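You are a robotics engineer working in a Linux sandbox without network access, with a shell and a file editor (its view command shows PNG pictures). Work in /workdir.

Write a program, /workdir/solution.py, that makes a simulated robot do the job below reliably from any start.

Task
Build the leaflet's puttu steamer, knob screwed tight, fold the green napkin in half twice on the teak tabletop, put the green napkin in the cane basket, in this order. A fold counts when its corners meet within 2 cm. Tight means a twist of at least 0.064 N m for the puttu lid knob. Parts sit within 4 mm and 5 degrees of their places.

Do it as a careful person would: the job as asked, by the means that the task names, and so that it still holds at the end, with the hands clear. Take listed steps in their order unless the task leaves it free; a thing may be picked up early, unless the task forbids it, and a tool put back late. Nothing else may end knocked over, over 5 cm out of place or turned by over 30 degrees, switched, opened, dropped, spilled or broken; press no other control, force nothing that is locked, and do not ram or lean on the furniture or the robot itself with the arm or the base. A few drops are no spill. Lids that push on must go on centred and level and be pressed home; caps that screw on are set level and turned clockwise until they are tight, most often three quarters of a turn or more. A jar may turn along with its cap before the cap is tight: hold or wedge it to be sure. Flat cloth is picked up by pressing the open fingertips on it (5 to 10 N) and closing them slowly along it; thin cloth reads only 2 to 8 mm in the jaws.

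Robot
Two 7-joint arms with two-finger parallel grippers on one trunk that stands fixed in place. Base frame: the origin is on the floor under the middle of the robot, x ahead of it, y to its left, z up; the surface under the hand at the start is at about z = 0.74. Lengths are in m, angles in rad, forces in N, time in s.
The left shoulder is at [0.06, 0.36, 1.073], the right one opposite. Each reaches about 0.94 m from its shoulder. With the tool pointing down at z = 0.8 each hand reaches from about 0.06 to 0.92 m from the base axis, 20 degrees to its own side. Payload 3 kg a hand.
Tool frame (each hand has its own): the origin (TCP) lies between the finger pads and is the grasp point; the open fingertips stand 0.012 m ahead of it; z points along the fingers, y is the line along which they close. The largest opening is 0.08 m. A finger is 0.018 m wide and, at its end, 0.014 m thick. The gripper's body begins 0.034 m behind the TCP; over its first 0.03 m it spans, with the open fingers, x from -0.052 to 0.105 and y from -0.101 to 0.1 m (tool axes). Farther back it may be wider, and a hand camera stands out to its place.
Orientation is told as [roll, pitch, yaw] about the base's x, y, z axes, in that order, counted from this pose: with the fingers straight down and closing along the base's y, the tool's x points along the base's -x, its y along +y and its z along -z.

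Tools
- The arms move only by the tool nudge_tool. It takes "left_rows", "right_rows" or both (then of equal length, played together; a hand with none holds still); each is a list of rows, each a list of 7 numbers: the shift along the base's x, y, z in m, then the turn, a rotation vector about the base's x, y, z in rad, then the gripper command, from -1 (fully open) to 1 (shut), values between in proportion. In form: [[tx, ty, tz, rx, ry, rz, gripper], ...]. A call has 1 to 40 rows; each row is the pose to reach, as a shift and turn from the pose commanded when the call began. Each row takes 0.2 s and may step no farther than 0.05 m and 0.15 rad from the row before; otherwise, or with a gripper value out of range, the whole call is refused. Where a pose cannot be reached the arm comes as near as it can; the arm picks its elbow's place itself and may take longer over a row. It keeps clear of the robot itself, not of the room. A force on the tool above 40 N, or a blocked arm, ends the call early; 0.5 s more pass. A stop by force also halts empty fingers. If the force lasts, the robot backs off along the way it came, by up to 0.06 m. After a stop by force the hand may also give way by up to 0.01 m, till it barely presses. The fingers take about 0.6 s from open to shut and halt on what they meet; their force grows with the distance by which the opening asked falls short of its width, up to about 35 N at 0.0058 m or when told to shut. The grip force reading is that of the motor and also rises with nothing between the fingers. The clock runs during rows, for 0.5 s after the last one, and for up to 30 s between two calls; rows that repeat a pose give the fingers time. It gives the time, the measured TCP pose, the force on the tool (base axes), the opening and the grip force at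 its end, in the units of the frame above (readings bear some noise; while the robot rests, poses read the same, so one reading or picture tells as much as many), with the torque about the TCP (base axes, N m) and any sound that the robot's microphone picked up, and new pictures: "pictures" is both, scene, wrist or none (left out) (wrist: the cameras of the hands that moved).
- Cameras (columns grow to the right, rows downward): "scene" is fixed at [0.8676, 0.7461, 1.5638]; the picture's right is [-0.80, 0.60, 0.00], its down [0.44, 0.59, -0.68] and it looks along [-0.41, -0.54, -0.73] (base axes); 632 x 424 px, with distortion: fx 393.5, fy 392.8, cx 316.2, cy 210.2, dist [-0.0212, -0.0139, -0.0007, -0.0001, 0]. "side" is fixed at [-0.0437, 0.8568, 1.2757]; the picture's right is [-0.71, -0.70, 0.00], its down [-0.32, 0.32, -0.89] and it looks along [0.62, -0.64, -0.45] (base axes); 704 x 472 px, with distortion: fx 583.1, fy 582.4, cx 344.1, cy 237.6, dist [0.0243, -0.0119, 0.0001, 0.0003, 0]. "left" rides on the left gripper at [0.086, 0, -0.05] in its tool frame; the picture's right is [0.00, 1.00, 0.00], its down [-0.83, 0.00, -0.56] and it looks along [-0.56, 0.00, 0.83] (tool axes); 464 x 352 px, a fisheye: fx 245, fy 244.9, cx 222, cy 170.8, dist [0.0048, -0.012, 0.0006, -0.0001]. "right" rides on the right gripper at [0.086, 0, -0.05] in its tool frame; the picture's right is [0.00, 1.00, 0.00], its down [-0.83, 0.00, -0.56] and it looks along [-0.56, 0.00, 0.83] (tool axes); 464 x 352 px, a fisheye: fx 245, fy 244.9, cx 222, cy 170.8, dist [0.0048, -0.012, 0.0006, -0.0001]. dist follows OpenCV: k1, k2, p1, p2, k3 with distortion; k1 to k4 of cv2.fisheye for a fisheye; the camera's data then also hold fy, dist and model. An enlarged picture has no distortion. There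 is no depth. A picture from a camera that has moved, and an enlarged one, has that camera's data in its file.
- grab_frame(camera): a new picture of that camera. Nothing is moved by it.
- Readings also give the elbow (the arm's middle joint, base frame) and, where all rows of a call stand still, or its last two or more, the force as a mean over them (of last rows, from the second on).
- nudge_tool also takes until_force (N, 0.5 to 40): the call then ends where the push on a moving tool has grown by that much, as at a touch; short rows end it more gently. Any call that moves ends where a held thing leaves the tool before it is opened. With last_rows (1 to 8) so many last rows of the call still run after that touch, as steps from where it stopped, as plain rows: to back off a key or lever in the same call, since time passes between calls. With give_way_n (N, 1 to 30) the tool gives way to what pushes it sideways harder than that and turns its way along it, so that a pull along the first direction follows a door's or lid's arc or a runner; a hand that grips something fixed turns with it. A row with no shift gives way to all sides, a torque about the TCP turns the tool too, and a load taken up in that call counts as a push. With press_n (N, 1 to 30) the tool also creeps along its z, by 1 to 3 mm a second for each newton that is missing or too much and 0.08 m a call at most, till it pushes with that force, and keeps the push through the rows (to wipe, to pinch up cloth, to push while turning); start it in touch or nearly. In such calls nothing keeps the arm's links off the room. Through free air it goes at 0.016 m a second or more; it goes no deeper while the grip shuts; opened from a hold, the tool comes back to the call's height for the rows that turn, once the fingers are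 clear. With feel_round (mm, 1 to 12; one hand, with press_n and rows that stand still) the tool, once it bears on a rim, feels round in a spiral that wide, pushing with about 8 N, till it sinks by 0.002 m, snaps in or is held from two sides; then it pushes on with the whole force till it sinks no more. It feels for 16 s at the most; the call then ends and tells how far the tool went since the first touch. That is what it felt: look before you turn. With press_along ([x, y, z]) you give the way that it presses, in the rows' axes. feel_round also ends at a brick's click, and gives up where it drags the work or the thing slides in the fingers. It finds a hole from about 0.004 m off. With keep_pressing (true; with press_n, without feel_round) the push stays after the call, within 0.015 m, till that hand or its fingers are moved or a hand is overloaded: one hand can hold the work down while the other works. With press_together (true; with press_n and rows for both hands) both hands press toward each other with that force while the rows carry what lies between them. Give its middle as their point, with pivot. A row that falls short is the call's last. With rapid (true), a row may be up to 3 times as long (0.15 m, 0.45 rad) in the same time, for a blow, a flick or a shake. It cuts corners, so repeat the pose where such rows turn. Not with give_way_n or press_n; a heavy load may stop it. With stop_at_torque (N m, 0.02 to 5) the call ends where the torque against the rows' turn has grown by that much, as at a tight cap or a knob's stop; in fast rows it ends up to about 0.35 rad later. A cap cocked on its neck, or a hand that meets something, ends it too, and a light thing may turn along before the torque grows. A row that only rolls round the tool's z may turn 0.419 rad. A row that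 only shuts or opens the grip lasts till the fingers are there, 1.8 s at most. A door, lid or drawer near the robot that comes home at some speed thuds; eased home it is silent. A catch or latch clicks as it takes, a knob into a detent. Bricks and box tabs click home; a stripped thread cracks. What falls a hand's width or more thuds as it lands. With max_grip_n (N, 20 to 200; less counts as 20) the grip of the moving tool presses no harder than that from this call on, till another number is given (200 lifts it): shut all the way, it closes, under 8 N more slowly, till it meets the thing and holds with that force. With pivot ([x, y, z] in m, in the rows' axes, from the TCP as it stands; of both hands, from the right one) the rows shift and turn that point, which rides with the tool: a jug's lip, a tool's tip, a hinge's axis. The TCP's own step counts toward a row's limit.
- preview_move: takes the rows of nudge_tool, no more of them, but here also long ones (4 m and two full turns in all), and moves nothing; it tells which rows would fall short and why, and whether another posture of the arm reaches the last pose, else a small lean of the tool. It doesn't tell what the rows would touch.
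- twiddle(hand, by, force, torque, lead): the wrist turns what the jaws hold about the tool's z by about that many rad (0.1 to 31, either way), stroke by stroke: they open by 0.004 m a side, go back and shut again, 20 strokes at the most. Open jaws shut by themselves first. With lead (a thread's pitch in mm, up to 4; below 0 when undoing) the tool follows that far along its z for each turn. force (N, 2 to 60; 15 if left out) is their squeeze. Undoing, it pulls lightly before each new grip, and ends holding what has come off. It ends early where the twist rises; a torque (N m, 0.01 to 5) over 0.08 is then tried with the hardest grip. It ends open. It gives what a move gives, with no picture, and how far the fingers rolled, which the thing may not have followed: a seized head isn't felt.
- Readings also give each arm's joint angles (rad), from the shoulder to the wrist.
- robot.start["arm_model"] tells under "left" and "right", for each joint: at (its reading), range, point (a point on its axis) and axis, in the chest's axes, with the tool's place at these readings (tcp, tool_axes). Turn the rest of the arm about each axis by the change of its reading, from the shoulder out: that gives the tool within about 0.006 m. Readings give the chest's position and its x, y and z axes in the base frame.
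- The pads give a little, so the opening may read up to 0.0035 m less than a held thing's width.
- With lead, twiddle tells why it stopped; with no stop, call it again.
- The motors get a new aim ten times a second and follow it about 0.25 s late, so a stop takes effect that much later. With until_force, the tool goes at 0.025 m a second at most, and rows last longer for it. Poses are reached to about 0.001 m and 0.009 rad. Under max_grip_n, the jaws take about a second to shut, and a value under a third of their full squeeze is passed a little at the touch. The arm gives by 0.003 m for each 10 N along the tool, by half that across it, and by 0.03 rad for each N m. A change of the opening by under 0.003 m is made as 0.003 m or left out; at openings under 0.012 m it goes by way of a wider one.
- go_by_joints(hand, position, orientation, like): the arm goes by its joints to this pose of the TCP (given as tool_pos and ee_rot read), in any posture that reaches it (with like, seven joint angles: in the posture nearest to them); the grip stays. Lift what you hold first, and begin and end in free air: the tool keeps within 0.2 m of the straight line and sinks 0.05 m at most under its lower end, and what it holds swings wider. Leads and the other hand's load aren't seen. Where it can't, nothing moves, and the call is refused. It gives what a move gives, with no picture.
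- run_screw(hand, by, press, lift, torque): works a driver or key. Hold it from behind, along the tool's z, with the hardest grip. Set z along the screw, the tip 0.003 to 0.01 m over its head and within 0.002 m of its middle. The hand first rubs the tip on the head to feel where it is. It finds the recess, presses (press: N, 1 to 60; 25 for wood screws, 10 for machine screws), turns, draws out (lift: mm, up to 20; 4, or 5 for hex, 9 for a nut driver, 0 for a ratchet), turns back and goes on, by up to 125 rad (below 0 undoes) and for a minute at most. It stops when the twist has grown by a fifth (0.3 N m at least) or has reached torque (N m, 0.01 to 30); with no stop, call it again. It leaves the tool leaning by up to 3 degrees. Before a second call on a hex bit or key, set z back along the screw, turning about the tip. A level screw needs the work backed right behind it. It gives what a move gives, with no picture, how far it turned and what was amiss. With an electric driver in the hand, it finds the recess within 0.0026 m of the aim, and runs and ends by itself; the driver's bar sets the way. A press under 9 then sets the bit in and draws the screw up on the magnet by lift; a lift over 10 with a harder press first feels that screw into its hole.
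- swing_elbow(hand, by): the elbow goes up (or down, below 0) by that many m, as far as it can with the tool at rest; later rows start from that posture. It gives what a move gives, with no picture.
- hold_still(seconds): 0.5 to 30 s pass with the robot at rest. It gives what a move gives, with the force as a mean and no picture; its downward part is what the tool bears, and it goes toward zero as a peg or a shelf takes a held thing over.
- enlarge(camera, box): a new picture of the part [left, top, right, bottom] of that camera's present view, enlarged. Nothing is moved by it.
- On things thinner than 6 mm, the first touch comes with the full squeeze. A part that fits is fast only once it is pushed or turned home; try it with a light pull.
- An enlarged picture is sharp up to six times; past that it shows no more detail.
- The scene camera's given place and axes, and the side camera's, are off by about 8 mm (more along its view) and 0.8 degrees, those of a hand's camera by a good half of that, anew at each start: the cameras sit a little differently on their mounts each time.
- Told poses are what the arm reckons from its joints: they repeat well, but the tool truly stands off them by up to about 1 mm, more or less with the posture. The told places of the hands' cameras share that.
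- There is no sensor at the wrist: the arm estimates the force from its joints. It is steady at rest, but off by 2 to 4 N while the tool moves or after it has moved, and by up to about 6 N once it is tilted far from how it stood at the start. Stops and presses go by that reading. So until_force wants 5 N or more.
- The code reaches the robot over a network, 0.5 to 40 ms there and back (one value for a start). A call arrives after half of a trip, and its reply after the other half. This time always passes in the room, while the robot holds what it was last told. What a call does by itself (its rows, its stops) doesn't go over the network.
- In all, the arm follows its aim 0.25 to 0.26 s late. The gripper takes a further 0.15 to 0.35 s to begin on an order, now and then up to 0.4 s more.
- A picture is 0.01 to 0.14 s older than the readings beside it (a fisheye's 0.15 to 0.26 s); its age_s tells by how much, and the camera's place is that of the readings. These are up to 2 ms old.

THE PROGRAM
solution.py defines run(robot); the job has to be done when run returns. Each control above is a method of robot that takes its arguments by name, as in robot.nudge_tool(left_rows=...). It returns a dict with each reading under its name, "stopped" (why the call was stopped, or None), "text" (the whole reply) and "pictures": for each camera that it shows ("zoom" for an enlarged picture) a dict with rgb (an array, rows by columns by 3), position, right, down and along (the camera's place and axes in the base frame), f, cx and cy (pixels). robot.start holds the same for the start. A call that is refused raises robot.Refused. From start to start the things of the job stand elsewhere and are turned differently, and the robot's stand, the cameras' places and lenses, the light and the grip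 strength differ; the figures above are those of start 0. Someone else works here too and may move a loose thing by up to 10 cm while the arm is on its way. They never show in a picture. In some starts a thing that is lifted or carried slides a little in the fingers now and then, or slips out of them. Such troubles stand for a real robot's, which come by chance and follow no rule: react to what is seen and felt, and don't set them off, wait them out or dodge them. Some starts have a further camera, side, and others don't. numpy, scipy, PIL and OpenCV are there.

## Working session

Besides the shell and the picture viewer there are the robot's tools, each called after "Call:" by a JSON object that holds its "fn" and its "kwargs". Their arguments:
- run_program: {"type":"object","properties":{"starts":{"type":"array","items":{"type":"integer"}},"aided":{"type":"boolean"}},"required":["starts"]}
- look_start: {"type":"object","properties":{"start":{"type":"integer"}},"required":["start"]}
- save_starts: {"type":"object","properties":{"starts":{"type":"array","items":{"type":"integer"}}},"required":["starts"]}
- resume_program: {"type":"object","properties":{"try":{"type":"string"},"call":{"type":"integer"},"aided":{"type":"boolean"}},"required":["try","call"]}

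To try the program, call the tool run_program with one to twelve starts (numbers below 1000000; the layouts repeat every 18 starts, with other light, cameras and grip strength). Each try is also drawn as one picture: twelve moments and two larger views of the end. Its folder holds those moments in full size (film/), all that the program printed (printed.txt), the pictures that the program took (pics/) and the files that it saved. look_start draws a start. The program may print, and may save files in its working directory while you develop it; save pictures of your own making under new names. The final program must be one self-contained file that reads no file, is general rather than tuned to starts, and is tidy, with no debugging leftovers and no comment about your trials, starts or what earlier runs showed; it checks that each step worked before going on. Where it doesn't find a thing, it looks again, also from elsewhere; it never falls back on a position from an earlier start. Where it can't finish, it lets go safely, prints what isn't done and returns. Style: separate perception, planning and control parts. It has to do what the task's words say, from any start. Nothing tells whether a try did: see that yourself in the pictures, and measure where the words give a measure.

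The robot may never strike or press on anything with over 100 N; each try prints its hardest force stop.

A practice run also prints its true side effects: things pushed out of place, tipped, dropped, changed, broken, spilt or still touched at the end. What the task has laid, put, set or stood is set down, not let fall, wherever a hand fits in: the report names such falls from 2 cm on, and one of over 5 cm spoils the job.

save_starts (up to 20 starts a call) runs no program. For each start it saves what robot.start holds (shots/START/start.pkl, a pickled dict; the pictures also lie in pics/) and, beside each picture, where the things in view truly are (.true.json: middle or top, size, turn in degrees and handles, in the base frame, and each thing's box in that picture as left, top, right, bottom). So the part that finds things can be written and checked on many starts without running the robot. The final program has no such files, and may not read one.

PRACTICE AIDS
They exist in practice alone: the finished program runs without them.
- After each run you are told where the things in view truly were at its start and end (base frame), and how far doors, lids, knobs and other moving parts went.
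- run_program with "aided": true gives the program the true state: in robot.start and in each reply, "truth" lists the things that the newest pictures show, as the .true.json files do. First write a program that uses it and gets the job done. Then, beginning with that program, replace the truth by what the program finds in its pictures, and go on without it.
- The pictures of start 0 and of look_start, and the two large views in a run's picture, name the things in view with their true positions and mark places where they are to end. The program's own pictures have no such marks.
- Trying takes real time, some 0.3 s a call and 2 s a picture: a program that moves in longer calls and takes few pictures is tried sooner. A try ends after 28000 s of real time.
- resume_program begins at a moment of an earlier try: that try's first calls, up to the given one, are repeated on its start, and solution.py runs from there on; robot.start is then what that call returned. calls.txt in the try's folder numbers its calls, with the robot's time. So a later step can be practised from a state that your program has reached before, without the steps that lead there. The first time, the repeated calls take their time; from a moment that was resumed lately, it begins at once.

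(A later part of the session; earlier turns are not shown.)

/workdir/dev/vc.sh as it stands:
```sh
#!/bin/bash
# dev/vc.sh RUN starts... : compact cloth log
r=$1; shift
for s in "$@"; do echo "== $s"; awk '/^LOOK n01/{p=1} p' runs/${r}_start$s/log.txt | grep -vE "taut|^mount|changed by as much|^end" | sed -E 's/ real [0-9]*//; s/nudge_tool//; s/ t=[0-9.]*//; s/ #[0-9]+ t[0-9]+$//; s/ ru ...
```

Call:
{"fn": "run_program", "kwargs": {"starts": [216,217,218,219,220,221,222,223,224,225,226,227], "aided": true}}

```text
start 216: the program ran to its end; ended at 614 s after 324 calls; force stops 0; side effects: none; picture: runs/065_start216/film.png
truly, at the start (base frame, m): puttu pot middle [0.541, 0.308, 0.799], turned -25.0 degrees; steam nozzle middle [0.374, 0.277, 0.772], turned 92.0 degrees; sieve disc middle [0.659, 0.395, 0.764], turned 101.0 degrees; puttu cup lid middle [0.563, 0.477, 0.77], turned -167.0 degrees; puttu cup middle [0.405, 0.494, 0.781], turned 59.0 degrees; puttu lid knob middle [0.397, 0.352, 0.759], turned -100.0 degrees; green napkin middle [0.493, -0.021, 0.764], its own corners [[0.524, -0.028, 0.741], [0.47, 0.065, 0.741], [0.427, 0.028, 0.757], [0.575, -0.16, 0.754]], 18% lying open; teak tabletop top [0.685, 0.003, 0.74], turned -90.0 degrees; cane basket top [0.485, -0.307, 0.745], turned -97.0 degrees; yellow prep board middle [0.497, 0.361, 0.745], turned -88.0 degrees; cane basket middle [0.485, -0.307, 0.757], turned -97.0 degrees
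truly, at the end (base frame, m): puttu pot middle [0.54, 0.691, 0.789], turned -25.0 degrees; steam nozzle middle [0.374, 0.277, 0.772], turned 92.0 degrees; sieve disc middle [0.659, 0.395, 0.764], turned 101.0 degrees; puttu cup lid middle [0.563, 0.477, 0.77], turned -167.0 degrees; puttu cup middle [0.405, 0.494, 0.781], turned 59.0 degrees; puttu lid knob middle [0.397, 0.352, 0.759], turned -100.0 degrees; green napkin middle [0.618, 0.006, 0.742], its own corners [[0.792, 0.18, 0.745], [0.448, 0.178, 0.741], [0.446, -0.175, 0.746], [0.763, -0.134, 0.741]], 91% lying open; teak tabletop top [0.685, 0.003, 0.74], turned -90.0 degrees; cane basket top [0.485, -0.308, 0.745], turned -97.0 degrees; cane basket middle [0.485, -0.308, 0.757], turned -97.0 degrees
Fold 2 is not neat and has to be made again.
Fold 1 is not neat and has to be made again.

start 217: the program ran to its end; ended at 413 s after 232 calls; force stops 0; side effects: none; picture: runs/065_start217/film.png
truly, at the start (base frame, m): puttu pot middle [0.554, 0.429, 0.799], turned -33.0 degrees; steam nozzle middle [0.418, 0.459, 0.772], turned 89.0 degrees; sieve disc middle [0.722, 0.517, 0.761], turned 92.0 degrees; puttu cup lid middle [0.609, 0.65, 0.77], turned -153.0 degrees; puttu cup middle [0.465, 0.613, 0.781], turned 179.0 degrees; puttu lid knob middle [0.409, 0.549, 0.759], turned 89.0 degrees; green napkin middle [0.589, 0.264, 0.764], its own corners [[0.602, 0.25, 0.742], [0.609, 0.36, 0.741], [0.546, 0.336, 0.743], [0.598, 0.119, 0.747]], 18% lying open; teak tabletop top [0.735, 0.203, 0.74], turned -90.0 degrees; cane basket top [0.511, -0.165, 0.745], turned -77.0 degrees; yellow prep board middle [0.544, 0.537, 0.745], turned -91.0 degrees; cane basket middle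 [0.511, -0.165, 0.757], turned -77.0 degrees
truly, at the end (base frame, m): puttu pot middle [0.44, 0.848, 0.789], turned -33.0 degrees; steam nozzle middle [0.418, 0.459, 0.772], turned 89.0 degrees; sieve disc middle [0.722, 0.517, 0.761], turned 92.0 degrees; puttu cup lid middle [0.609, 0.65, 0.77], turned -153.0 degrees; puttu cup middle [0.465, 0.613, 0.781], turned 179.0 degrees; puttu lid knob middle [0.409, 0.549, 0.759], turned 89.0 degrees; green napkin middle [0.501, -0.158, 0.748], its own corners [[0.4, -0.096, 0.746], [0.398, -0.119, 0.76], [0.398, -0.097, 0.754], [0.39, -0.1, 0.747]], 26% lying open; teak tabletop top [0.735, 0.203, 0.74], turned -90.0 degrees; cane basket top [0.511, -0.165, 0.745], turned -77.0 degrees; cane basket middle [0.511, -0.165, 0.757], turned -77.0 degrees

start 218: the program ran to its end; ended at 568 s after 228 calls; force stops 0; side effects: none; picture: runs/065_start218/film.png
truly, at the start (base frame, m): puttu pot middle [0.541, 0.332, 0.799], turned -93.0 degrees; steam nozzle middle [0.411, 0.259, 0.77], turned -131.0 degrees; sieve disc middle [0.663, 0.271, 0.764], turned -3.0 degrees; puttu cup lid middle [0.65, 0.476, 0.77], turned -144.0 degrees; puttu cup middle [0.468, 0.471, 0.781], turned 177.0 degrees; puttu lid knob middle [0.695, 0.349, 0.759], turned 121.0 degrees; green napkin middle [0.605, 0.083, 0.763], its own corners [[0.636, 0.076, 0.74], [0.596, 0.179, 0.741], [0.554, 0.149, 0.754], [0.68, -0.015, 0.743]], 20% lying open; teak tabletop top [0.735, 0.053, 0.74], turned -90.0 degrees; cane basket top [0.551, -0.253, 0.745], turned -101.0 degrees; cane basket middle [0.551, -0.253, 0.757], turned -101.0 degrees; yellow prep board middle [0.544, 0.392, 0.745], turned -93.0 degrees
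truly, at the end (base frame, m): puttu pot middle [0.558, 0.722, 0.789], turned -93.0 degrees; steam nozzle middle [0.411, 0.259, 0.77], turned -131.0 degrees; sieve disc middle [0.663, 0.271, 0.764], turned -3.0 degrees; puttu cup lid middle [0.65, 0.476, 0.77], turned -144.0 degrees; puttu cup middle [0.468, 0.471, 0.781], turned 177.0 degrees; puttu lid knob middle [0.695, 0.349, 0.759], turned 121.0 degrees; green napkin middle [0.617, 0.048, 0.745], its own corners [[0.499, 0.151, 0.742], [0.429, -0.083, 0.741], [0.61, 0.21, 0.741], [0.782, 0.098, 0.747]], 50% lying open; teak tabletop top [0.735, 0.053, 0.74], turned -90.0 degrees; cane basket top [0.551, -0.253, 0.745], turned -101.0 degrees; cane basket middle [0.551, -0.253, 0.757], turned -101.0 degrees

start 219: the program ran to its end; ended at 631 s after 324 calls; force stops 0; side effects: none; picture: runs/065_start219/film.png
truly, at the start (base frame, m): puttu pot middle [0.482, 0.342, 0.799], turned -89.0 degrees; steam nozzle middle [0.348, 0.291, 0.772], turned -76.0 degrees; sieve disc middle [0.622, 0.361, 0.764], turned 5.0 degrees; puttu cup lid middle [0.543, 0.541, 0.768], turned 137.0 degrees; puttu cup middle [0.367, 0.497, 0.781], turned 173.0 degrees; puttu lid knob middle [0.387, 0.388, 0.759], turned 102.0 degrees; green napkin middle [0.569, 0.015, 0.762], its own corners [[0.592, 0.004, 0.741], [0.597, 0.109, 0.741], [0.552, 0.096, 0.742], [0.497, -0.102, 0.741]], 22% lying open; teak tabletop top [0.685, 0.053, 0.74], turned -90.0 degrees; cane basket top [0.53, -0.283, 0.745], turned -83.0 degrees; yellow prep board middle [0.481, 0.402, 0.745], turned -89.0 degrees; cane basket middle [0.53, -0.283, 0.757], turned -83.0 degrees
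truly, at the end (base frame, m): puttu pot middle [0.391, 0.731, 0.789], turned -91.0 degrees; steam nozzle middle [0.348, 0.291, 0.772], turned -76.0 degrees; sieve disc middle [0.622, 0.361, 0.764], turned 5.0 degrees; puttu cup lid middle [0.543, 0.541, 0.768], turned 137.0 degrees; puttu cup middle [0.367, 0.497, 0.781], turned 173.0 degrees; puttu lid knob middle [0.387, 0.388, 0.759], turned 102.0 degrees; green napkin middle [0.533, 0.033, 0.749], its own corners [[0.63, 0.149, 0.742], [0.559, 0.058, 0.741], [0.592, 0.054, 0.741], [0.6, 0.08, 0.741]], 26% lying open; teak tabletop top [0.685, 0.053, 0.74], turned -90.0 degrees; cane basket top [0.53, -0.283, 0.745], turned -83.0 degrees; cane basket middle [0.53, -0.283, 0.757], turned -83.0 degrees
the hands could not follow their way
Fold 2 is not neat and has to be made again.
Fold 1 is not neat and has to be made again.

start 220: the program ran to its end; ended at 780 s after 383 calls; force stops 0; side effects: none; picture: runs/065_start220/film.png
truly, at the start (base frame, m): puttu pot middle [0.436, 0.377, 0.799], turned -89.0 degrees; steam nozzle middle [0.293, 0.362, 0.772], turned -133.0 degrees; sieve disc middle [0.595, 0.319, 0.764], turned 137.0 degrees; puttu cup lid middle [0.579, 0.486, 0.77], turned -108.0 degrees; puttu cup middle [0.362, 0.573, 0.781], turned 54.0 degrees; puttu lid knob middle [0.3, 0.446, 0.759], turned 91.0 degrees; green napkin middle [0.431, 0.057, 0.762], its own corners [[0.456, 0.057, 0.741], [0.423, 0.158, 0.741], [0.382, 0.112, 0.771], [0.447, -0.089, 0.741]], 23% lying open; teak tabletop top [0.635, 0.103, 0.74], turned -90.0 degrees; cane basket top [0.417, -0.27, 0.745], turned -77.0 degrees; yellow prep board middle [0.435, 0.437, 0.745], turned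 -89.0 degrees; cane basket middle [0.417, -0.27, 0.757], turned -77.0 degrees
truly, at the end (base frame, m): puttu pot middle [0.522, 0.768, 0.789], turned -90.0 degrees; steam nozzle middle [0.293, 0.362, 0.772], turned -133.0 degrees; sieve disc middle [0.595, 0.319, 0.764], turned 137.0 degrees; puttu cup lid middle [0.579, 0.486, 0.77], turned -108.0 degrees; puttu cup middle [0.362, 0.573, 0.781], turned 54.0 degrees; puttu lid knob middle [0.3, 0.446, 0.759], turned 91.0 degrees; green napkin middle [0.44, 0.137, 0.756], its own corners [[0.448, 0.132, 0.741], [0.403, 0.073, 0.75], [0.363, 0.093, 0.741], [0.41, 0.165, 0.741]], 15% lying open; teak tabletop top [0.635, 0.103, 0.74], turned -90.0 degrees; cane basket top [0.417, -0.27, 0.745], turned -77.0 degrees; cane basket middle [0.417, -0.27, 0.757], turned -77.0 degrees
the hands could not follow their way
Fold 2 is not neat and has to be made again.
Fold 1 is not neat and has to be made again.
the hands could not follow their way

start 221: the program ran to its end; ended at 707 s after 382 calls; force stops 3, the hardest at 40 N; side effects: none; picture: runs/065_start221/film.png
truly, at the start (base frame, m): puttu pot middle [0.574, 0.43, 0.799], turned 26.0 degrees; steam nozzle middle [0.416, 0.428, 0.772], turned 41.0 degrees; sieve disc middle [0.715, 0.513, 0.764], turned -10.0 degrees; puttu cup lid middle [0.68, 0.638, 0.77], turned -54.0 degrees; puttu cup middle [0.506, 0.624, 0.781], turned 25.0 degrees; puttu lid knob middle [0.445, 0.526, 0.759], turned 91.0 degrees; green napkin middle [0.624, 0.117, 0.765], its own corners [[0.627, 0.113, 0.741], [0.631, 0.212, 0.741], [0.575, 0.182, 0.768], [0.641, -0.019, 0.797]], 18% lying open; teak tabletop top [0.785, 0.153, 0.74],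 turned -90.0 degrees; cane basket top [0.651, -0.132, 0.745], turned -107.0 degrees; yellow prep board middle [0.58, 0.518, 0.745], turned -89.0 degrees; cane basket middle [0.651, -0.132, 0.757], turned -107.0 degrees
truly, at the end (base frame, m): puttu pot middle [0.49, 0.799, 0.789], turned 25.0 degrees; steam nozzle middle [0.416, 0.428, 0.772], turned 41.0 degrees; sieve disc middle [0.715, 0.513, 0.764], turned -10.0 degrees; puttu cup lid middle [0.68, 0.638, 0.77], turned -54.0 degrees; puttu cup middle [0.506, 0.623, 0.781], turned 25.0 degrees; puttu lid knob middle [0.445, 0.526, 0.759], turned 91.0 degrees; green napkin middle [0.647, -0.13, 0.749], its own corners [[0.719, -0.225, 0.746], [0.685, -0.227, 0.753], [0.726, -0.213, 0.756], [0.721, -0.229, 0.747]], 25% lying open; teak tabletop top [0.785, 0.153, 0.74], turned -90.0 degrees; cane basket top [0.639, -0.129, 0.745], turned -105.0 degrees; cane basket middle [0.639, -0.129, 0.757], turned -105.0 degrees
a pinch came up empty
the hands could not follow their way
a layer stayed on the table

start 222: the program ran to its end; ended at 766 s after 385 calls; force stops 1, the hardest at 40 N; side effects: none; picture: runs/065_start222/film.png
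truly, at the start (base frame, m): puttu pot middle [0.529, 0.282, 0.799], turned 168.0 degrees; steam nozzle middle [0.344, 0.236, 0.772], turned 179.0 degrees; sieve disc middle [0.642, 0.3, 0.764], turned 45.0 degrees; puttu cup lid middle [0.604, 0.462, 0.77], turned 48.0 degrees; puttu cup middle [0.43, 0.474, 0.781], turned -150.0 degrees; puttu lid knob middle [0.367, 0.347, 0.759], turned -88.0 degrees; green napkin middle [0.537, -0.061, 0.766], its own corners [[0.569, -0.069, 0.74], [0.563, 0.037, 0.741], [0.505, 0.015, 0.749], [0.549, -0.2, 0.756]], 22% lying open; teak tabletop top [0.685, 0.003, 0.74], turned -90.0 degrees; cane basket top [0.482, -0.298, 0.745], turned -86.0 degrees; yellow prep board middle [0.484, 0.35, 0.745], turned -93.0 degrees; cane basket middle [0.482, -0.298, 0.757], turned -86.0 degrees
truly, at the end (base frame, m): puttu pot middle [0.561, 0.68, 0.789], turned 161.0 degrees; steam nozzle middle [0.344, 0.236, 0.772], turned 179.0 degrees; sieve disc middle [0.642, 0.3, 0.764], turned 45.0 degrees; puttu cup lid middle [0.604, 0.462, 0.77], turned 48.0 degrees; puttu cup middle [0.43, 0.474, 0.781], turned -150.0 degrees; puttu lid knob middle [0.367, 0.348, 0.759], turned -88.0 degrees; green napkin middle [0.49, 0.013, 0.745], its own corners [[0.418, -0.086, 0.741], [0.41, -0.081, 0.742], [0.408, -0.069, 0.747], [0.442, -0.038, 0.741]], 25% lying open; teak tabletop top [0.685, 0.003, 0.74], turned -90.0 degrees; cane basket top [0.503, -0.295, 0.745], turned -89.0 degrees; cane basket middle [0.503, -0.295, 0.757], turned -89.0 degrees
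a pinch came up empty
a pinch came up empty
the corners of the first fold do not meet

start 223: the program ran to its end; ended at 790 s after 423 calls; force stops 0; side effects: none; picture: runs/065_start223/film.png
truly, at the start (base frame, m): puttu pot middle [0.539, 0.467, 0.799], turned 95.0 degrees; steam nozzle middle [0.403, 0.416, 0.769], turned 111.0 degrees; sieve disc middle [0.542, 0.584, 0.764], turned -88.0 degrees; puttu cup lid middle [0.629, 0.636, 0.77], turned 92.0 degrees; puttu cup middle [0.484, 0.662, 0.781], turned -1.0 degrees; puttu lid knob middle [0.652, 0.565, 0.759], turned 10.0 degrees; green napkin middle [0.527, 0.17, 0.763], its own corners [[0.539, 0.153, 0.741], [0.572, 0.247, 0.741], [0.508, 0.251, 0.741], [0.486, 0.023, 0.778]], 20% lying open; teak tabletop top [0.735, 0.203, 0.74], turned -90.0 degrees; cane basket top [0.522, -0.086, 0.745], turned -80.0 degrees; cane basket middle [0.522, -0.086, 0.757], turned -80.0 degrees; yellow prep board middle [0.536, 0.562, 0.745], turned -88.0 degrees
truly, at the end (base frame, m): puttu pot middle [0.44, 0.842, 0.789], turned 95.0 degrees; steam nozzle middle [0.4, 0.418, 0.768], turned 115.0 degrees; sieve disc middle [0.539, 0.589, 0.764], turned -89.0 degrees; puttu cup lid middle [0.626, 0.639, 0.77], turned 91.0 degrees; puttu cup middle [0.482, 0.668, 0.781], turned -2.0 degrees; puttu lid knob middle [0.649, 0.568, 0.759], turned 9.0 degrees; green napkin middle [0.521, -0.092, 0.749], its own corners [[0.456, -0.186, 0.746], [0.442, -0.176, 0.746], [0.467, -0.2, 0.754], [0.45, -0.175, 0.764]], 26% lying open; teak tabletop top [0.735, 0.203, 0.74], turned -90.0 degrees; cane basket top [0.522, -0.086, 0.745], turned -80.0 degrees; cane basket middle [0.522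, -0.086, 0.757], turned -80.0 degrees

start 224: the program ran to its end; ended at 532 s after 237 calls; force stops 0; side effects: none; picture: runs/065_start224/film.png
truly, at the start (base frame, m): puttu pot middle [0.538, 0.408, 0.799], turned 170.0 degrees; steam nozzle middle [0.406, 0.358, 0.77], turned -65.0 degrees; sieve disc middle [0.698, 0.371, 0.764], turned -85.0 degrees; puttu cup lid middle [0.601, 0.603, 0.77], turned 164.0 degrees; puttu cup middle [0.447, 0.68, 0.764], turned 42.0 degrees; puttu lid knob middle [0.757, 0.572, 0.749], turned 129.0 degrees; green napkin middle [0.622, 0.184, 0.762], its own corners [[0.646, 0.171, 0.741], [0.645, 0.279, 0.741], [0.574, 0.255, 0.759], [0.611, 0.044, 0.741]], 21% lying open; teak tabletop top [0.735, 0.153, 0.74], turned -90.0 degrees; cane basket top [0.519, -0.169, 0.745], turned -86.0 degrees; cane basket middle [0.519, -0.169, 0.757], turned -86.0 degrees; yellow prep board middle [0.535, 0.496, 0.745], turned -91.0 degrees
truly, at the end (base frame, m): puttu pot middle [0.438, 0.823, 0.789], turned 175.0 degrees; steam nozzle middle [0.406, 0.358, 0.77], turned -66.0 degrees; sieve disc middle [0.635, 0.302, 0.752], turned -104.0 degrees; puttu cup lid middle [0.601, 0.603, 0.77], turned 164.0 degrees; puttu cup middle [0.447, 0.68, 0.764], turned 42.0 degrees; puttu lid knob middle [0.757, 0.572, 0.749], turned 129.0 degrees; green napkin middle [0.659, 0.123, 0.751], its own corners [[0.679, 0.138, 0.743], [0.461, 0.264, 0.744], [0.655, 0.087, 0.742], [0.838, 0.019, 0.754]], 45% lying open; teak tabletop top [0.735, 0.153, 0.74], turned -90.0 degrees; cane basket top [0.519, -0.169, 0.745], turned -86.0 degrees; cane basket middle [0.519, -0.169, 0.757], turned -86.0 degrees

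start 225: the program ran to its end; ended at 494 s after 272 calls; force stops 0; side effects: none; picture: runs/065_start225/film.png
truly, at the start (base frame, m): puttu pot middle [0.572, 0.367, 0.799], turned 49.0 degrees; steam nozzle middle [0.427, 0.366, 0.772], turned 94.0 degrees; sieve disc middle [0.71, 0.441, 0.764], turned 108.0 degrees; puttu cup lid middle [0.626, 0.566, 0.77], turned -162.0 degrees; puttu cup middle [0.486, 0.523, 0.781], turned -176.0 degrees; puttu lid knob middle [0.378, 0.434, 0.759], turned -135.0 degrees; green napkin middle [0.516, 0.071, 0.76], its own corners [[0.542, 0.069, 0.741], [0.518, 0.167, 0.741], [0.463, 0.123, 0.759], [0.549, -0.071, 0.741]], 21% lying open; teak tabletop top [0.735, 0.103, 0.74], turned -90.0 degrees; cane basket top [0.532, -0.24, 0.745], turned -88.0 degrees; yellow prep board middle [0.546, 0.455, 0.745], turned -86.0 degrees; cane basket middle [0.532, -0.24, 0.757], turned -88.0 degrees
truly, at the end (base frame, m): puttu pot middle [0.441, 0.785, 0.789], turned 48.0 degrees; steam nozzle middle [0.427, 0.366, 0.772], turned 94.0 degrees; sieve disc middle [0.71, 0.441, 0.764], turned 108.0 degrees; puttu cup lid middle [0.626, 0.566, 0.77], turned -162.0 degrees; puttu cup middle [0.486, 0.523, 0.781], turned -176.0 degrees; puttu lid knob middle [0.378, 0.434, 0.759], turned -135.0 degrees; green napkin middle [0.526, -0.241, 0.749], its own corners [[0.443, -0.168, 0.754], [0.441, -0.158, 0.746], [0.447, -0.137, 0.746], [0.434, -0.176, 0.758]], 27% lying open; teak tabletop top [0.735, 0.103, 0.74], turned -90.0 degrees; cane basket top [0.532, -0.24, 0.745], turned -88.0 degrees; cane basket middle [0.532, -0.24, 0.757], turned -88.0 degrees

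start 226: the program ran to its end; ended at 34 s after 17 calls; force stops 1, the hardest at 40 N; side effects: puttu pot is still touched; picture: runs/065_start226/film.png
truly, at the start (base frame, m): puttu pot middle [0.513, 0.425, 0.797], turned 69.0 degrees; steam nozzle middle [0.353, 0.476, 0.772], turned 92.0 degrees; sieve disc middle [0.64, 0.482, 0.764], turned 108.0 degrees; puttu cup lid middle [0.557, 0.639, 0.77], turned 67.0 degrees; puttu cup middle [0.414, 0.642, 0.781], turned -179.0 degrees; puttu lid knob middle [0.36, 0.577, 0.759], turned 91.0 degrees; green napkin middle [0.558, 0.179, 0.764], its own corners [[0.585, 0.186, 0.74], [0.536, 0.279, 0.741], [0.504, 0.239, 0.763], [0.581, 0.06, 0.749]], 18% lying open; teak tabletop top [0.685, 0.203, 0.74], turned -90.0 degrees; cane basket top [0.444, -0.136, 0.745], turned -98.0 degrees; yellow prep board middle [0.495, 0.568, 0.745], turned -89.0 degrees; cane basket middle [0.444, -0.136, 0.757], turned -98.0 degrees
truly, at the end (base frame, m): puttu pot middle [0.513, 0.425, 0.797], turned 69.0 degrees; steam nozzle middle [0.353, 0.476, 0.772], turned 92.0 degrees; sieve disc middle [0.64, 0.482, 0.764], turned 108.0 degrees; puttu cup lid middle [0.557, 0.639, 0.77], turned 67.0 degrees; puttu cup middle [0.414, 0.642, 0.781], turned -179.0 degrees; puttu lid knob middle [0.36, 0.577, 0.759], turned 91.0 degrees; green napkin middle [0.558, 0.179, 0.764], its own corners [[0.585, 0.186, 0.74], [0.536, 0.279, 0.741], [0.504, 0.239, 0.763], [0.581, 0.06, 0.749]], 18% lying open; teak tabletop top [0.685, 0.203, 0.74], turned -90.0 degrees; cane basket top [0.444, -0.136, 0.745], turned -98.0 degrees; yellow prep board middle [0.495, 0.568, 0.745], turned -89.0 degrees; puttu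 steamer leaflet middle [0.877, 0.586, 0.873], turned -105.0 degrees; cane basket middle [0.444, -0.136, 0.757], turned -98.0 degrees

start 227: the program ran to its end; ended at 583 s after 245 calls; force stops 0; side effects: none; picture: runs/065_start227/film.png
truly, at the start (base frame, m): puttu pot middle [0.536, 0.422, 0.799], turned -92.0 degrees; steam nozzle middle [0.377, 0.369, 0.772], turned -154.0 degrees; sieve disc middle [0.696, 0.387, 0.764], turned 109.0 degrees; puttu cup lid middle [0.629, 0.564, 0.77], turned 78.0 degrees; puttu cup middle [0.491, 0.592, 0.781], turned -117.0 degrees; puttu lid knob middle [0.406, 0.48, 0.759], turned -18.0 degrees; green napkin middle [0.537, 0.09, 0.763], its own corners [[0.554, 0.079, 0.741], [0.579, 0.192, 0.741], [0.528, 0.176, 0.755], [0.504, -0.039, 0.745]], 23% lying open; teak tabletop top [0.735, 0.153, 0.74], turned -90.0 degrees; cane basket top [0.553, -0.131, 0.745], turned -89.0 degrees; yellow prep board middle [0.538, 0.482, 0.745], turned -92.0 degrees; cane basket middle [0.553, -0.131, 0.757], turned -89.0 degrees
truly, at the end (base frame, m): puttu pot middle [0.439, 0.812, 0.789], turned -92.0 degrees; steam nozzle middle [0.377, 0.369, 0.772], turned -154.0 degrees; sieve disc middle [0.696, 0.387, 0.764], turned 109.0 degrees; puttu cup lid middle [0.629, 0.564, 0.77], turned 78.0 degrees; puttu cup middle [0.491, 0.592, 0.781], turned -117.0 degrees; puttu lid knob middle [0.406, 0.48, 0.759], turned -18.0 degrees; green napkin middle [0.659, 0.14, 0.747], its own corners [[0.499, 0.135, 0.741], [0.518, 0.076, 0.745], [0.721, 0.201, 0.741], [0.713, 0.189, 0.741]], 43% lying open; teak tabletop top [0.735, 0.153, 0.74], turned -90.0 degrees; cane basket top [0.553, -0.131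, 0.745], turned -89.0 degrees
a pinch came up empty
```

```bash
cd /workdir; dev/vc.sh 065 216 217 218 219 220 221 222 223 224 225 227
```

```text
== 216

n01 0.18 f0 0 [232,164]  | thru 0.165 -126>180 [157,-7] | w5.2,1.9
n02 0.53 f0 0 [348,265]  | hemF 0.236 132>158 [170,77] | w3.3,4.4 | brush 0.031 open 0.024
n03 0.92 f0 1 [355,354] 0:s8/d8/z1 1:s4/d2/z0 2:s4/d2/z0 3:s36/d79/z1 hems [1,2,14,2] | STROKE ll
n04 0.95 f0 1 [358,357] 0:s7/d8/z2 1:s4/d1/z0 2:s4/d1/z0 3:s5/d9/z11 hems [1,2,9,2] | fold 0.311 -25>68 [281,106] | w2.2,2.6
n05 0.47 f0 0 [354,185] d [5,9,345,347,351,353] z [5,0,2,7] | skew 1 | IRON | press l 5 [14] [4] | press l 6 [14] [4]
n06 0.47 f1 1 [358,183] d [7,8,346,349,351,355] z [0,0,1,7] | turn 0.127 -22>-21 [128,106] (0.15,0.15) lr | w8.1,2.2 | cv0.00 | cv0.00 | press lr 5 [16,17] [3,4] | press lr 5 [17,17] [4,5]
n07 0.27 f2 1 [199,188] d [6,10,13,26,26,29] z [0,0,6,0] | IRON | press l 6 [15] [5]
n08 0.27 f2 1 [199,191] d [6,13,16,26,29,32] z [0,0,4,0] | stow 0.144 -18>-7 [244,-314] (0.15,0.0) lr | w8.9,0.0104
n09 0.29 f2 0 [221,220] d [31,58,122,138,151,168] z [5,5,5,54]
n10 0.29 f2 0 [221,219] d [31,58,122,138,151,168] z [5,5,5,54] | !Fold 2 is not neat and has to be made again. | !Fold 1 is not neat and has to be made again. | thruS 0.138 156>158 [167,36] | w3.7,1.9
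n11 0.44 f0 0 [339,203]  | hemF 0.239 85>172 [144,18] | w4.1,1.9 | brush 0.059
n12 0.91 f0 1 [358,351] 0:s3/d4/z8 1:s4/d5/z0 2:s4/d6/z9 3:s16/d23/z21 hems [19,2,5,3] | STROKE rl
n13 0.94 f0 1 [359,354] 0:s3/d4/z8 1:s5/d4/z0 2:s4/d5/z9 3:s9/d11/z6 hems [15,2,5,3] | STROKE rr
n14 0.94 f0 1 [358,355] 0:s3/d5/z8 1:s5/d4/z0 2:s4/d5/z9 3:s10/d10/z6 hems [15,2,5,3] | hemP 0.248 -15>0 [462,16] | w5.6,4.1
n15 0.90 f0 1 [359,351] 0:s5/d7/z4 1:s6/d5/z0 2:s3/d2/z5 3:s21/d35/z0 hems [3,19,2,3]

== 217

n01 0.18 f0 0 [224,162]  | thruP 0.167 -9>-8 [431,112] | w5.5,2.3
n02 0.53 f0 0 [331,302]  | hemPF 0.225 47>0 [372,174] | w3.8,3.6 | brush 0.059
n03 0.92 f0 1 [354,350] 0:s8/d4/z0 1:s3/d2/z0 2:s3/d6/z12 3:s20/d41/z31 hems [2,13,1,2] | STROKE l
n04 0.93 f0 1 [359,350] 0:s7/d6/z0 1:s3/d4/z0 2:s2/d5/z12 3:s9/d10/z2 hems [2,6,2,2] | fold 0.312 -172>90 [220,234] | w2.1,2.5
n05 0.48 f0 0 [356,183] d [7,12,348,349,352,353] z [0,0,12,6] | skew 5 | IRON | press l 6 [14] [4] | press l 6 [14] [4]
n06 0.48 f1 1 [357,181] d [6,9,349,349,353,353] z [0,0,9,4] | turn 0.139 0>0 [79,180] (0.0,0.3) lr | w2.5,2.3 | cv0.00 | cv0.00 | press lr 5 [15,18] [4,4] | press lr 5 [15,17] [4,4]
n07 0.26 f2 1 [187,187] d [10,13,17,17,20,24] z [0,13,7,0] | IRON | press l 5 [15] [4]
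n08 0.26 f2 1 [191,188] d [12,13,17,20,21,25] z [0,13,5,0] | stow 0.144 2>-76 [183,-214] (0.0,0.15) lr | w8.6,8.4 | #207 OOR is stretched
n09 0.25 f2 1 [184,183] d [10,11,12,23,26,30] z [5,21,15,6] | IRON | press l 5 [20] [4]
n10 0.25 f2 1 [183,183] d [8,11,11,23,24,27] z [5,19,13,6] | STOWED [8,11,11,23,24,27]

== 218

n01 0.19 f0 0 [227,159]  | oneP 0. -42>7 [443,83] l | w8.7
n02 0.32 f0 0 [413,155]  | oneP 0. -157>7 [443,83] l | w2.3
n03 0.41 f0 0 [420,167]  | oneP 0. -141>7 [443,83] l | w1.9
n04 0.59 f0 0 [472,227]  | onePF 0. 9>-15 [468,-59] r | w1.9 | #99 OOR is stretched | brush 0.045
n05 0.65 f0 0 [368,347]  | onePF 0. -10>-15 [468,-59] r | w2.7 | #117 OOR is stretched | brush 0.046
n06 0.55 f0 0 [465,232]  | oneP 0. 153>7 [443,83] l | w2.3
n07 0.67 f0 0 [362,346]  | onePF 0. 12>-15 [468,-59] r | w2.7 | #151 OOR is stretched | brush 0.046
n08 0.60 f0 0 [439,271]  | oneP 0. 148>7 [443,83] l | w1.9
n09 0.46 f0 0 [435,194]  | onePF 0. -2>-15 [468,-59] r | w2.3 | #186 OOR is stretched | brush 0.046
n10 0.57 f0 0 [412,252]  | onePF 0. 7>-15 [468,-59] r | w1.9 | #204 OOR is stretched | brush 0.045
n11 0.46 f0 0 [392,210]  | oneP 0. 141>7 [443,83] l | w2.7
n12 0.49 f0 0 [410,231] 

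== 219

n01 0.22 f0 0 [250,164]  | thru 0.221 -42>7 [446,88] | w3.2,2.3
n02 0.57 f0 0 [312,278]  | hem 0.196 159>180 [188,26] | w5.5,2.
n03 0.80 f0 0 [354,343]  | hemF 0.243 -179>180 [188,106] | w4.1,8.7 | brush 0.059
n04 0.90 f0 1 [357,341] 0:s6/d7/z2 1:s8/d7/z0 2:s3/d1/z3 3:s22/d33/z19 hems [1,6,9,6] | STROKE l
n05 0.90 f0 1 [357,341] 0:s6/d7/z2 1:s9/d9/z0 2:s3/d0/z3 3:s7/d9/z10 hems [2,7,9,7] | hemF 0.293 87>165 [163,90] | w2.,2. | brush 0.060
n06 0.91 f0 1 [358,356] 0:s5/d6/z4 1:s5/d2/z0 2:s4/d6/z7 3:s18/d43/z1 hems [3,2,19,6] | STROKE llll
n07 0.95 f0 1 [358,355] 0:s6/d4/z4 1:s5/d1/z0 2:s3/d7/z7 3:s6/d7/z7 hems [3,2,5,6] | fold 0.318 -18>-75 [256,49] | w2.6,2.6
n08 0.46 f0 0 [361,174] d [10,14,345,352,353,360] z [0,0,7,7] | skew 0 | IRON | press l 5 [14] [4] | press l 5 [14] [4]
n09 0.47 f1 1 [364,172] d [9,15,344,351,352,359] z [0,0,0,7] | turn 0.128 15>14 [104,69] (0.0,0.15) lr | w3.2,6.1 | cv0.00 | cv0.00 | press lr 7 [15,15] [5,6] | press lr 7 [16,15] [4,5]
n10 0.25 f2 1 [195,180] d [13,15,18,21,22,24] z [0,13,7,0] | IRON | press l 5 [15] [4]
n11 0.25 f2 1 [195,182] d [14,16,21,21,25,26] z [0,14,4,0] | stow 0.131 13>7 [289,-278] (0.15,0.15) lr | w0.0113,3.5 | #281 OOR would meet the other arm | !the hands could not follow their way
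n12 0.14 f2 0 [172,116] d [8,18,18,25,26,32] z [0,1,0,5] | !Fold 2 is not neat and has to be made again. | !Fold 1 is not neat and has to be made again. | thruS 0.124 177>172 [201,49] | w6.7,7.
n13 0.25 f0 0 [224,203] 

== 220

n01 0.23 f0 0 [247,165]  | thru 0.219 -178>-112 [216,-82] | w2.,4.1
n02 0.62 f0 0 [354,348]  | hemF 0.252 -167>-105 [207,-89] | w4.4,2. | brush 0.051 open 0.024
n03 0.94 f0 1 [359,353] 0:s5/d4/z3 1:s16/d27/z0 2:s4/d1/z0 3:s3/d6/z8 hems [2,3,3,13] | STROKE l
n04 0.94 f0 1 [358,353] 0:s5/d4/z3 1:s16/d23/z0 2:s4/d2/z0 3:s4/d7/z8 hems [2,3,3,13] | hemF 0.255 165>-105 [207,-89] | w1.7,3.7 | brush 0.051 open 0.024
n05 0.91 f0 1 [355,346] 0:s31/d53/z0 1:s11/d17/z10 2:s5/d4/z0 3:s18/d32/z12 hems [22,2,1,8] | STROKE lllllll
n06 0.87 f0 1 [351,345] 0:s30/d54/z0 1:s11/d17/z10 2:s5/d1/z0 3:s18/d29/z12 hems [24,2,1,17] | hem 0.253 159>-105 [207,-89] | w2.,2.
n07 0.94 f0 1 [358,353] 0:s6/d8/z10 1:s12/d18/z12 2:s9/d11/z0 3:s4/d9/z11 hems [1,3,3,14] | STROKE ll-
n08 0.93 f0 1 [359,353] 0:s6/d9/z10 1:s23/d21/z0 2:s9/d12/z0 3:s5/d9/z11 hems [1,3,2,21] | hemF 0.255 167>-105 [207,-89] | w1.7,2. | brush 0.051 open 0.024
n09 0.94 f0 1 [358,358] 0:s7/d7/z0 1:s13/d14/z0 2:s14/d24/z13 3:s6/d7/z7 hems [2,2,3,16] | STROKE ll--
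n10 0.95 f0 1 [361,355] 0:s7/d7/z0 1:s7/d6/z0 2:s9/d16/z14 3:s7/d6/z4 hems [1,2,2,14] | STROKE ll
n11 0.96 f0 1 [360,359] 0:s7/d7/z0 1:s7/d6/z0 2:s4/d10/z13 3:s7/d6/z4 hems [1,2,3,8] | fold 0.320 81>82 [260,171] | w2.,2.
n12 0.50 f0 0 [362,183] d [9,10,348,348,351,351] z [8,6,14,9] | skew 1 | IRON | press l 5 [15] [4] | press l 5 [15] [4]
n13 0.49 f1 1 [361,181] d [7,9,351,351,353,353] z [4,6,13,4] | turn 0.142 -7>-7 [114,138] (0.0,0.15) lr | w5.1,5.4 | cv0.00 | cv0.00 | press lr 4 [16,17] [4,5] | press lr 5 [16,17] [4,5]
n14 0.25 f2 1 [185,180] d [3,10,11,11,12,13] z [1,7,2,1] | IRON | press l 5 [15] [5]
n15 0.25 f2 1 [185,181] d [4,10,11,12,13,13] z [0,7,2,0] | stow 0.144 -7>8 [224,-265] (0.15,0.0) lr | w0.0109,5.4 | #347 OOR would meet the other arm | !the hands could not follow their way
n16 0.18 f2 0 [192,134] d [15,30,32,33,39,63] z [0,0,0,-1] | !Fold 2 is not neat and has to be made again. | !Fold 1 is not neat and has to be made again. | thruS 0.140 177>90 [265,208] | w6.5,4.8 | #375 OOR would meet the other a
n17 0.15 f0 0 [196,135] 

== 221

n01 0.18 f0 0 [222,152]  | thruF 0.188 168>158 [140,327] | w5.9,0.0 | !a pinch came up empty
n02 0.20 f0 0 [217,150]  | thruFS 0.129 177>150 [131,321] | w7.9,5.3 | brush 0.060
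n03 0.22 f0 0 [274,151]  | thruF 0.187 120>150 [120,307] | w2.3,8.9 | brush 0.060
n04 0.50 f0 0 [348,280]  | hemF 0.182 92>150 [150,347] | w3.3,4.6 | #102 OOR would meet the other arm | #103 OOR would meet the other arm | !the hands could not follow their way
n05 0.41 f0 0 [292,278]  | hemS 0.189 23>-30 [369,166] | w8.6,4.
n06 0.54 f0 0 [329,289]  | hemPF 0.202 39>-15 [397,140] | w3.6,8.6 | #157 OOR is stretched | brush 0.051
n07 0.84 f0 1 [347,340] 0:s6/d7/z3 1:s4/d3/z0 2:s20/d41/z15 3:s41/d71/z18 hems [29,17,3,3] | STROKE -lllll
n08 0.94 f0 1 [357,353] 0:s5/d7/z4 1:s3/d1/z0 2:s6/d3/z0 3:s5/d9/z11 hems [6,4,4,2] | fold 0.317 171>98 [210,262] | w2.6,2.6
n09 0.46 f0 0 [356,172] d [6,7,344,348,350,354] z [1,0,0,6] | skew 0 | IRON | press l 5 [14] [5] | press l 5 [14] [4]
n10 0.45 f1 1 [357,170] d [7,7,345,350,352,356] z [0,0,0,4] | turn 0.127 -172>-173 [294,218] (0.15,0.0) lr | #263 40Nl | #266 40Nl | w5.9,2.3 | cv0.00 | cv0.25 | !a layer stayed on the table
n11 0.44 f1 1 [351,171] d [4,13,331,334,341,344] z [0,3,2,5] | turn 0.120 -174>-173 [287,212] (0.15,0.0) lr | #286 40Nl | w0.0109,4. | cv0.00 | cv0.00 | press lr 5 [16,16] [4,5] | press lr 4 [16,16] [3,4]
n12 0.24 f2 1 [188,173] d [14,14,19,22,24,36] z [0,9,15,2] | IRON | press l 4 [15] [4]
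n13 0.23 f2 1 [189,173] d [13,14,19,22,23,36] z [0,9,14,2] | stow 0.125 -178>166 [200,-115] (0.15,0.0) lr | w6.3,4.
n14 0.24 f2 1 [188,186] d [20,28,30,35,39,43] z [5,15,33,10] | IRON | press r 5 [20] [4]
n15 0.24 f2 1 [190,186] d [5,17,19,35,37,43] z [5,12,15,6]

== 222

n01 0.24 f0 0 [252,171]  | thru 0.177 -174>172 [144,-5] | w2.5,0.0 | !a pinch came up empty
n02 0.24 f0 0 [250,180]  | thruS 0.148 -170>165 [160,73] | w0.0,3.8 | !a pinch came up empty
n03 0.25 f0 0 [248,185]  | thru 0.154 123>158 [125,97] | w1.9,2.3
n04 0.54 f0 0 [315,268]  | hemF 0.218 165>172 [144,55] | w8.,1.9 | brush 0.060
n05 0.74 f0 0 [356,307]  | hemP 0.159 -94>0 [462,-27] | #112 40Nr | w1.9,1.9
n06 0.80 f0 0 [349,342]  | hemF 0.243 4>-15 [442,-10] | w1.9,5.7 | brush 0.031 open 0.024
n07 0.94 f0 1 [359,355] 0:s9/d16/z15 1:s7/d13/z13 2:s6/d5/z0 3:s6/d5/z8 hems [11,2,3,2] | fold 0.317 167>90 [295,73] | w2.3,8.4
n08 0.49 f0 0 [372,183] d [18,32,337,350,352,366] z [13,15,5,0] | skew 16 | !the corners of the first fold do not meet
n09 0.49 f0 0 [372,183] d [18,32,337,350,352,366] z [13,15,5,0] | hemFS 0.268 -90>0 [450,33] | w4.6,1.9 | brush 0.031 open 0.024
n10 0.40 f0 0 [367,154]  | hemF 0.262 3>-15 [442,30] | w1.9,3.8 | brush 0.012 open 0.024
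n11 0.84 f0 1 [356,340] 0:s6/d1/z0 1:s7/d7/z0 2:s29/d46/z25 3:s27/d36/z17 hems [21,4,3,23] | STROKE rl-ll-l
n12 0.87 f0 1 [359,344] 0:s6/d1/z0 1:s6/d7/z2 2:s29/d53/z11 3:s32/d34/z0 hems [19,4,3,23] | hemF 0.254 -18>-15 [442,-10] | w4.2,2.9 | brush 0.012 open 0.024
n13 0.96 f0 1 [359,358] 0:s7/d14/z15 1:s11/d17/z14 2:s7/d6/z0 3:s5/d4/z8 hems [11,2,3,4] | STROKE -
n14 0.95 f0 1 [359,358] 0:s8/d14/z15 1:s12/d17/z14 2:s7/d6/z0 3:s5/d4/z8 hems [12,2,3,5] | fold 0.319 162>90 [295,73] | w2.1,4.2
n15 0.46 f0 0 [363,171] d [19,43,336,341,354,359] z [2,18,1,0] | skew 7 | IRON | press l 6 [14] [5] | press l 6 [14] [5]
n16 0.46 f1 1 [364,170] d [14,44,336,340,358,362] z [5,13,0,0] | turn 0.129 0>1 [152,19] (0.3,0.0) lr | w2.7,3.2 | cv0.00 | cv0.00 | press lr 5 [18,16] [4,3] | press lr 6 [16,15] [4,4]
n17 0.24 f2 1 [184,176] d [9,13,20,45,53,53] z [0,1,6,0] | IRON | press l 6 [15] [5]
n18 0.24 f2 1 [183,180] d [9,13,21,46,54,54] z [0,1,6,0]

== 223

n01 0.20 f0 0 [238,165]  | hem 0.141 174>150 [150,290] | w2.5,7.1
n02 0.56 f0 0 [385,262]  | hemF 0.192 51>-30 [455,162] | w2.5,3.6 | #67 OOR is stretched | brush 0.044
n03 0.89 f0 1 [360,356] 0:s71/d145/z1 1:s5/d2/z0 2:s5/d4/z6 3:s43/d78/z12 hems [13,2,1,36] | STROKE --
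n04 0.89 f0 1 [360,356] 0:s70/d170/z1 1:s5/d2/z0 2:s4/d3/z6 3:s43/d78/z12 hems [13,2,1,37] | hem 0.235 138>150 [180,310] | w5.5,5.5
n05 0.95 f0 1 [367,354] 0:s5/d6/z3 1:s13/d19/z0 2:s11/d12/z0 3:s12/d10/z0 hems [3,3,12,3] | STROKE -ll
n06 0.93 f0 1 [358,353] 0:s12/d13/z0 1:s19/d20/z0 2:s6/d6/z1 3:s12/d11/z0 hems [3,2,12,25] | hemF 0.206 154>158 [185,270] | w5.5,2. | brush 0.060
n07 0.95 f0 1 [367,359] 0:s8/d8/z3 1:s11/d8/z0 2:s3/d2/z2 3:s25/d25/z-10 hems [3,6,1,5] | STROKE ll
n08 0.96 f0 1 [367,357] 0:s7/d8/z2 1:s9/d6/z0 2:s3/d3/z2 3:s41/d49/z-10 hems [2,10,2,3] | hemF 0.266 157>158 [185,270] | w7.1,2.1 | brush 0.032 open 0.024
n09 0.87 f0 1 [355,354] 0:s10/d8/z0 1:s58/d105/z5 2:s9/d9/z0 3:s10/d9/z0 hems [6,3,56,3] | STROKE llllll
n10 0.89 f0 1 [355,351] 0:s9/d8/z0 1:s18/d43/z10 2:s8/d10/z0 3:s9/d7/z0 hems [5,2,18,18] | STROKE llllll-
n11 0.94 f0 1 [358,357] 0:s15/d20/z4 1:s10/d16/z15 2:s9/d8/z0 3:s10/d7/z0 hems [5,1,5,20] | STROKE -ll-
n12 0.94 f0 1 [358,358] 0:s15/d20/z4 1:s6/d7/z9 2:s9/d8/z0 3:s10/d7/z0 hems [5,2,4,20] | fold 0.319 145>90 [190,286] | w2.5,2.2
n13 0.47 f0 0 [359,180] d [4,56,321,324,339,343] z [0,0,0,0] | skew 6 | IRON | press l 6 [14] [5] | press l 6 [14] [6]
n14 0.47 f1 1 [359,179] d [4,66,312,314,345,348] z [0,0,0,0] | turn 0.130 -1>1 [51,227] (0.0,0.3) lr | w0.0111,2.4 | cv0.00 | cv0.00 | press lr 5 [15,17] [6,3] | press lr 5 [15,18] [5,4]
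n15 0.26 f2 1 [191,187] d [7,15,17,68,69,72] z [0,0,6,15] | IRON | press l 5 [15] [4]
n16 0.26 f2 1 [191,185] d [9,16,18,68,72,74] z [0,0,6,15] | stow 0.145 1>10 [230,-78] (0.15,0.0) lr | w7.1,3.4
n17 0.25 f2 1 [197,180] d [17,22,25,26,35,38] z [5,5,16,25] | IRON | press l 5 [20] [4]
n18 0.26 f2 1 [197,181] d [17,20,20,22,32,36] z [5,5,13,23]

== 224

n01 0.22 f0 0 [266,158]  | oneP 0. -84>7 [458,158] l | w2.1
n02 0.55 f0 0 [425,256]  | one 0. -162>75 [364,454] l | w2.1
n03 0.57 f0 0 [462,244]  | oneP 0. -96>7 [458,158] l | w2.7
n04 0.43 f0 0 [449,212]  | oneP 0. -137>7 [458,158] l | w2.7
n05 0.46 f0 0 [444,204]  | oneP 0. 174>7 [458,158] l | w2.3
n06 0.47 f0 0 [450,182]  | one 0. -171>142 [158,239] r | w2.
n07 0.42 f0 0 [458,162]  | oneP 0. -114>7 [458,158] l | w2.1
n08 0.36 f0 0 [403,165]  | one 0. -161>75 [364,454] l | w2.1
n09 0.45 f0 0 [450,190]  | oneP 0. -104>7 [458,158] l | w2.7
n10 0.48 f0 0 [442,179]  | one 0. -173>142 [158,239] r | w2.
n11 0.45 f0 0 [446,196] 

== 225

n01 0.21 f0 0 [215,190]  | thruP 0.209 21>0 [418,58] | w1.8,2.1
n02 0.47 f0 0 [342,290]  | thru 0.224 143>165 [133,101] | w6.5,3.1
n03 0.91 f0 1 [355,350] 0:s8/d8/z9 1:s50/d50/z0 2:s4/d4/z0 3:s5/d8/z5 hems [2,10,16,4] | STROKE lll
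n04 0.91 f0 1 [355,348] 0:s16/d18/z0 1:s51/d56/z0 2:s4/d3/z0 3:s5/d8/z5 hems [1,10,13,5] | hemP 0.253 -9>0 [418,78] | w8.1,2.1
n05 0.95 f0 1 [358,353] 0:s6/d3/z1 1:s4/d8/z10 2:s7/d7/z0 3:s11/d9/z0 hems [2,3,2,3] | fold 0.318 -179>-98 [210,-41] | w2.3,2.1
n06 0.48 f0 0 [358,179] d [4,6,346,347,350,352] z [0,0,0,0] | skew 2 | IRON | press l 5 [15] [3] | press l 6 [15] [5]
n07 0.48 f1 1 [361,179] d [4,4,350,352,353,354] z [0,0,0,0] | turn 0.138 -7>-8 [78,28] (0.15,0.0) lr | w3.6,5.2 | cv0.00 | cv0.00 | press lr 6 [17,15] [5,5] | press lr 5 [17,15] [4,4]
n08 0.25 f2 1 [190,185] d [10,10,12,18,19,26] z [11,0,0,12] | IRON | press l 4 [16] [6]
n09 0.25 f2 1 [189,183] d [9,10,11,17,18,25] z [10,0,0,11] | stow 0.143 -8>-2 [244,-243] (0.0,0.15) lr | w0.0125,2.9
n10 0.26 f2 1 [202,184] d [12,13,21,23,32,42] z [14,5,5,17] | IRON | press l 3 [21] [4]
n11 0.26 f2 1 [202,185] d [13,13,22,23,32,43] z [13,5,5,17] | STOWED [13,13,22,23,32,43]

== 227

n01 0.23 f0 0 [251,171]  | oneP 0. 78>7 [458,172] l | w6.6
n02 0.27 f0 0 [301,167]  | oneP 0. 177>7 [458,172] l | w2.
n03 0.59 f0 0 [462,267]  | one 0. -168>142 [173,252] r | w2.9
n04 0.39 f0 0 [432,181]  | oneF 0. 117>142 [173,252] r | w2.6 | brush 0.059
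n05 0.39 f0 0 [403,163]  | oneP 0. -92>7 [458,172] l | w3.2
n06 0.31 f0 0 [363,152]  | oneP 0. 161>7 [458,172] l | w0.0 | !a pinch came up empty
n07 0.30 f0 0 [361,150]  | oneP 0. 95>7 [458,172] l | w1.8
n08 0.35 f0 0 [487,148]  | one 0. -176>142 [173,252] r | w2.
n09 0.40 f0 0 [446,191]  | oneP 0. 46>7 [458,172] l | w2.1
n10 0.42 f0 0 [353,194]  | oneP 0. -141>7 [458,172] l | w2.
n11 0.47 f0 0 [446,199]  | one 0. -155>142 [173,252] r | w2.9
n12 0.49 f0 0 [424,208]  | oneP 0. 71>7 [458,172] l | w2.3
n13 0.43 f0 0 [337,206] 
```

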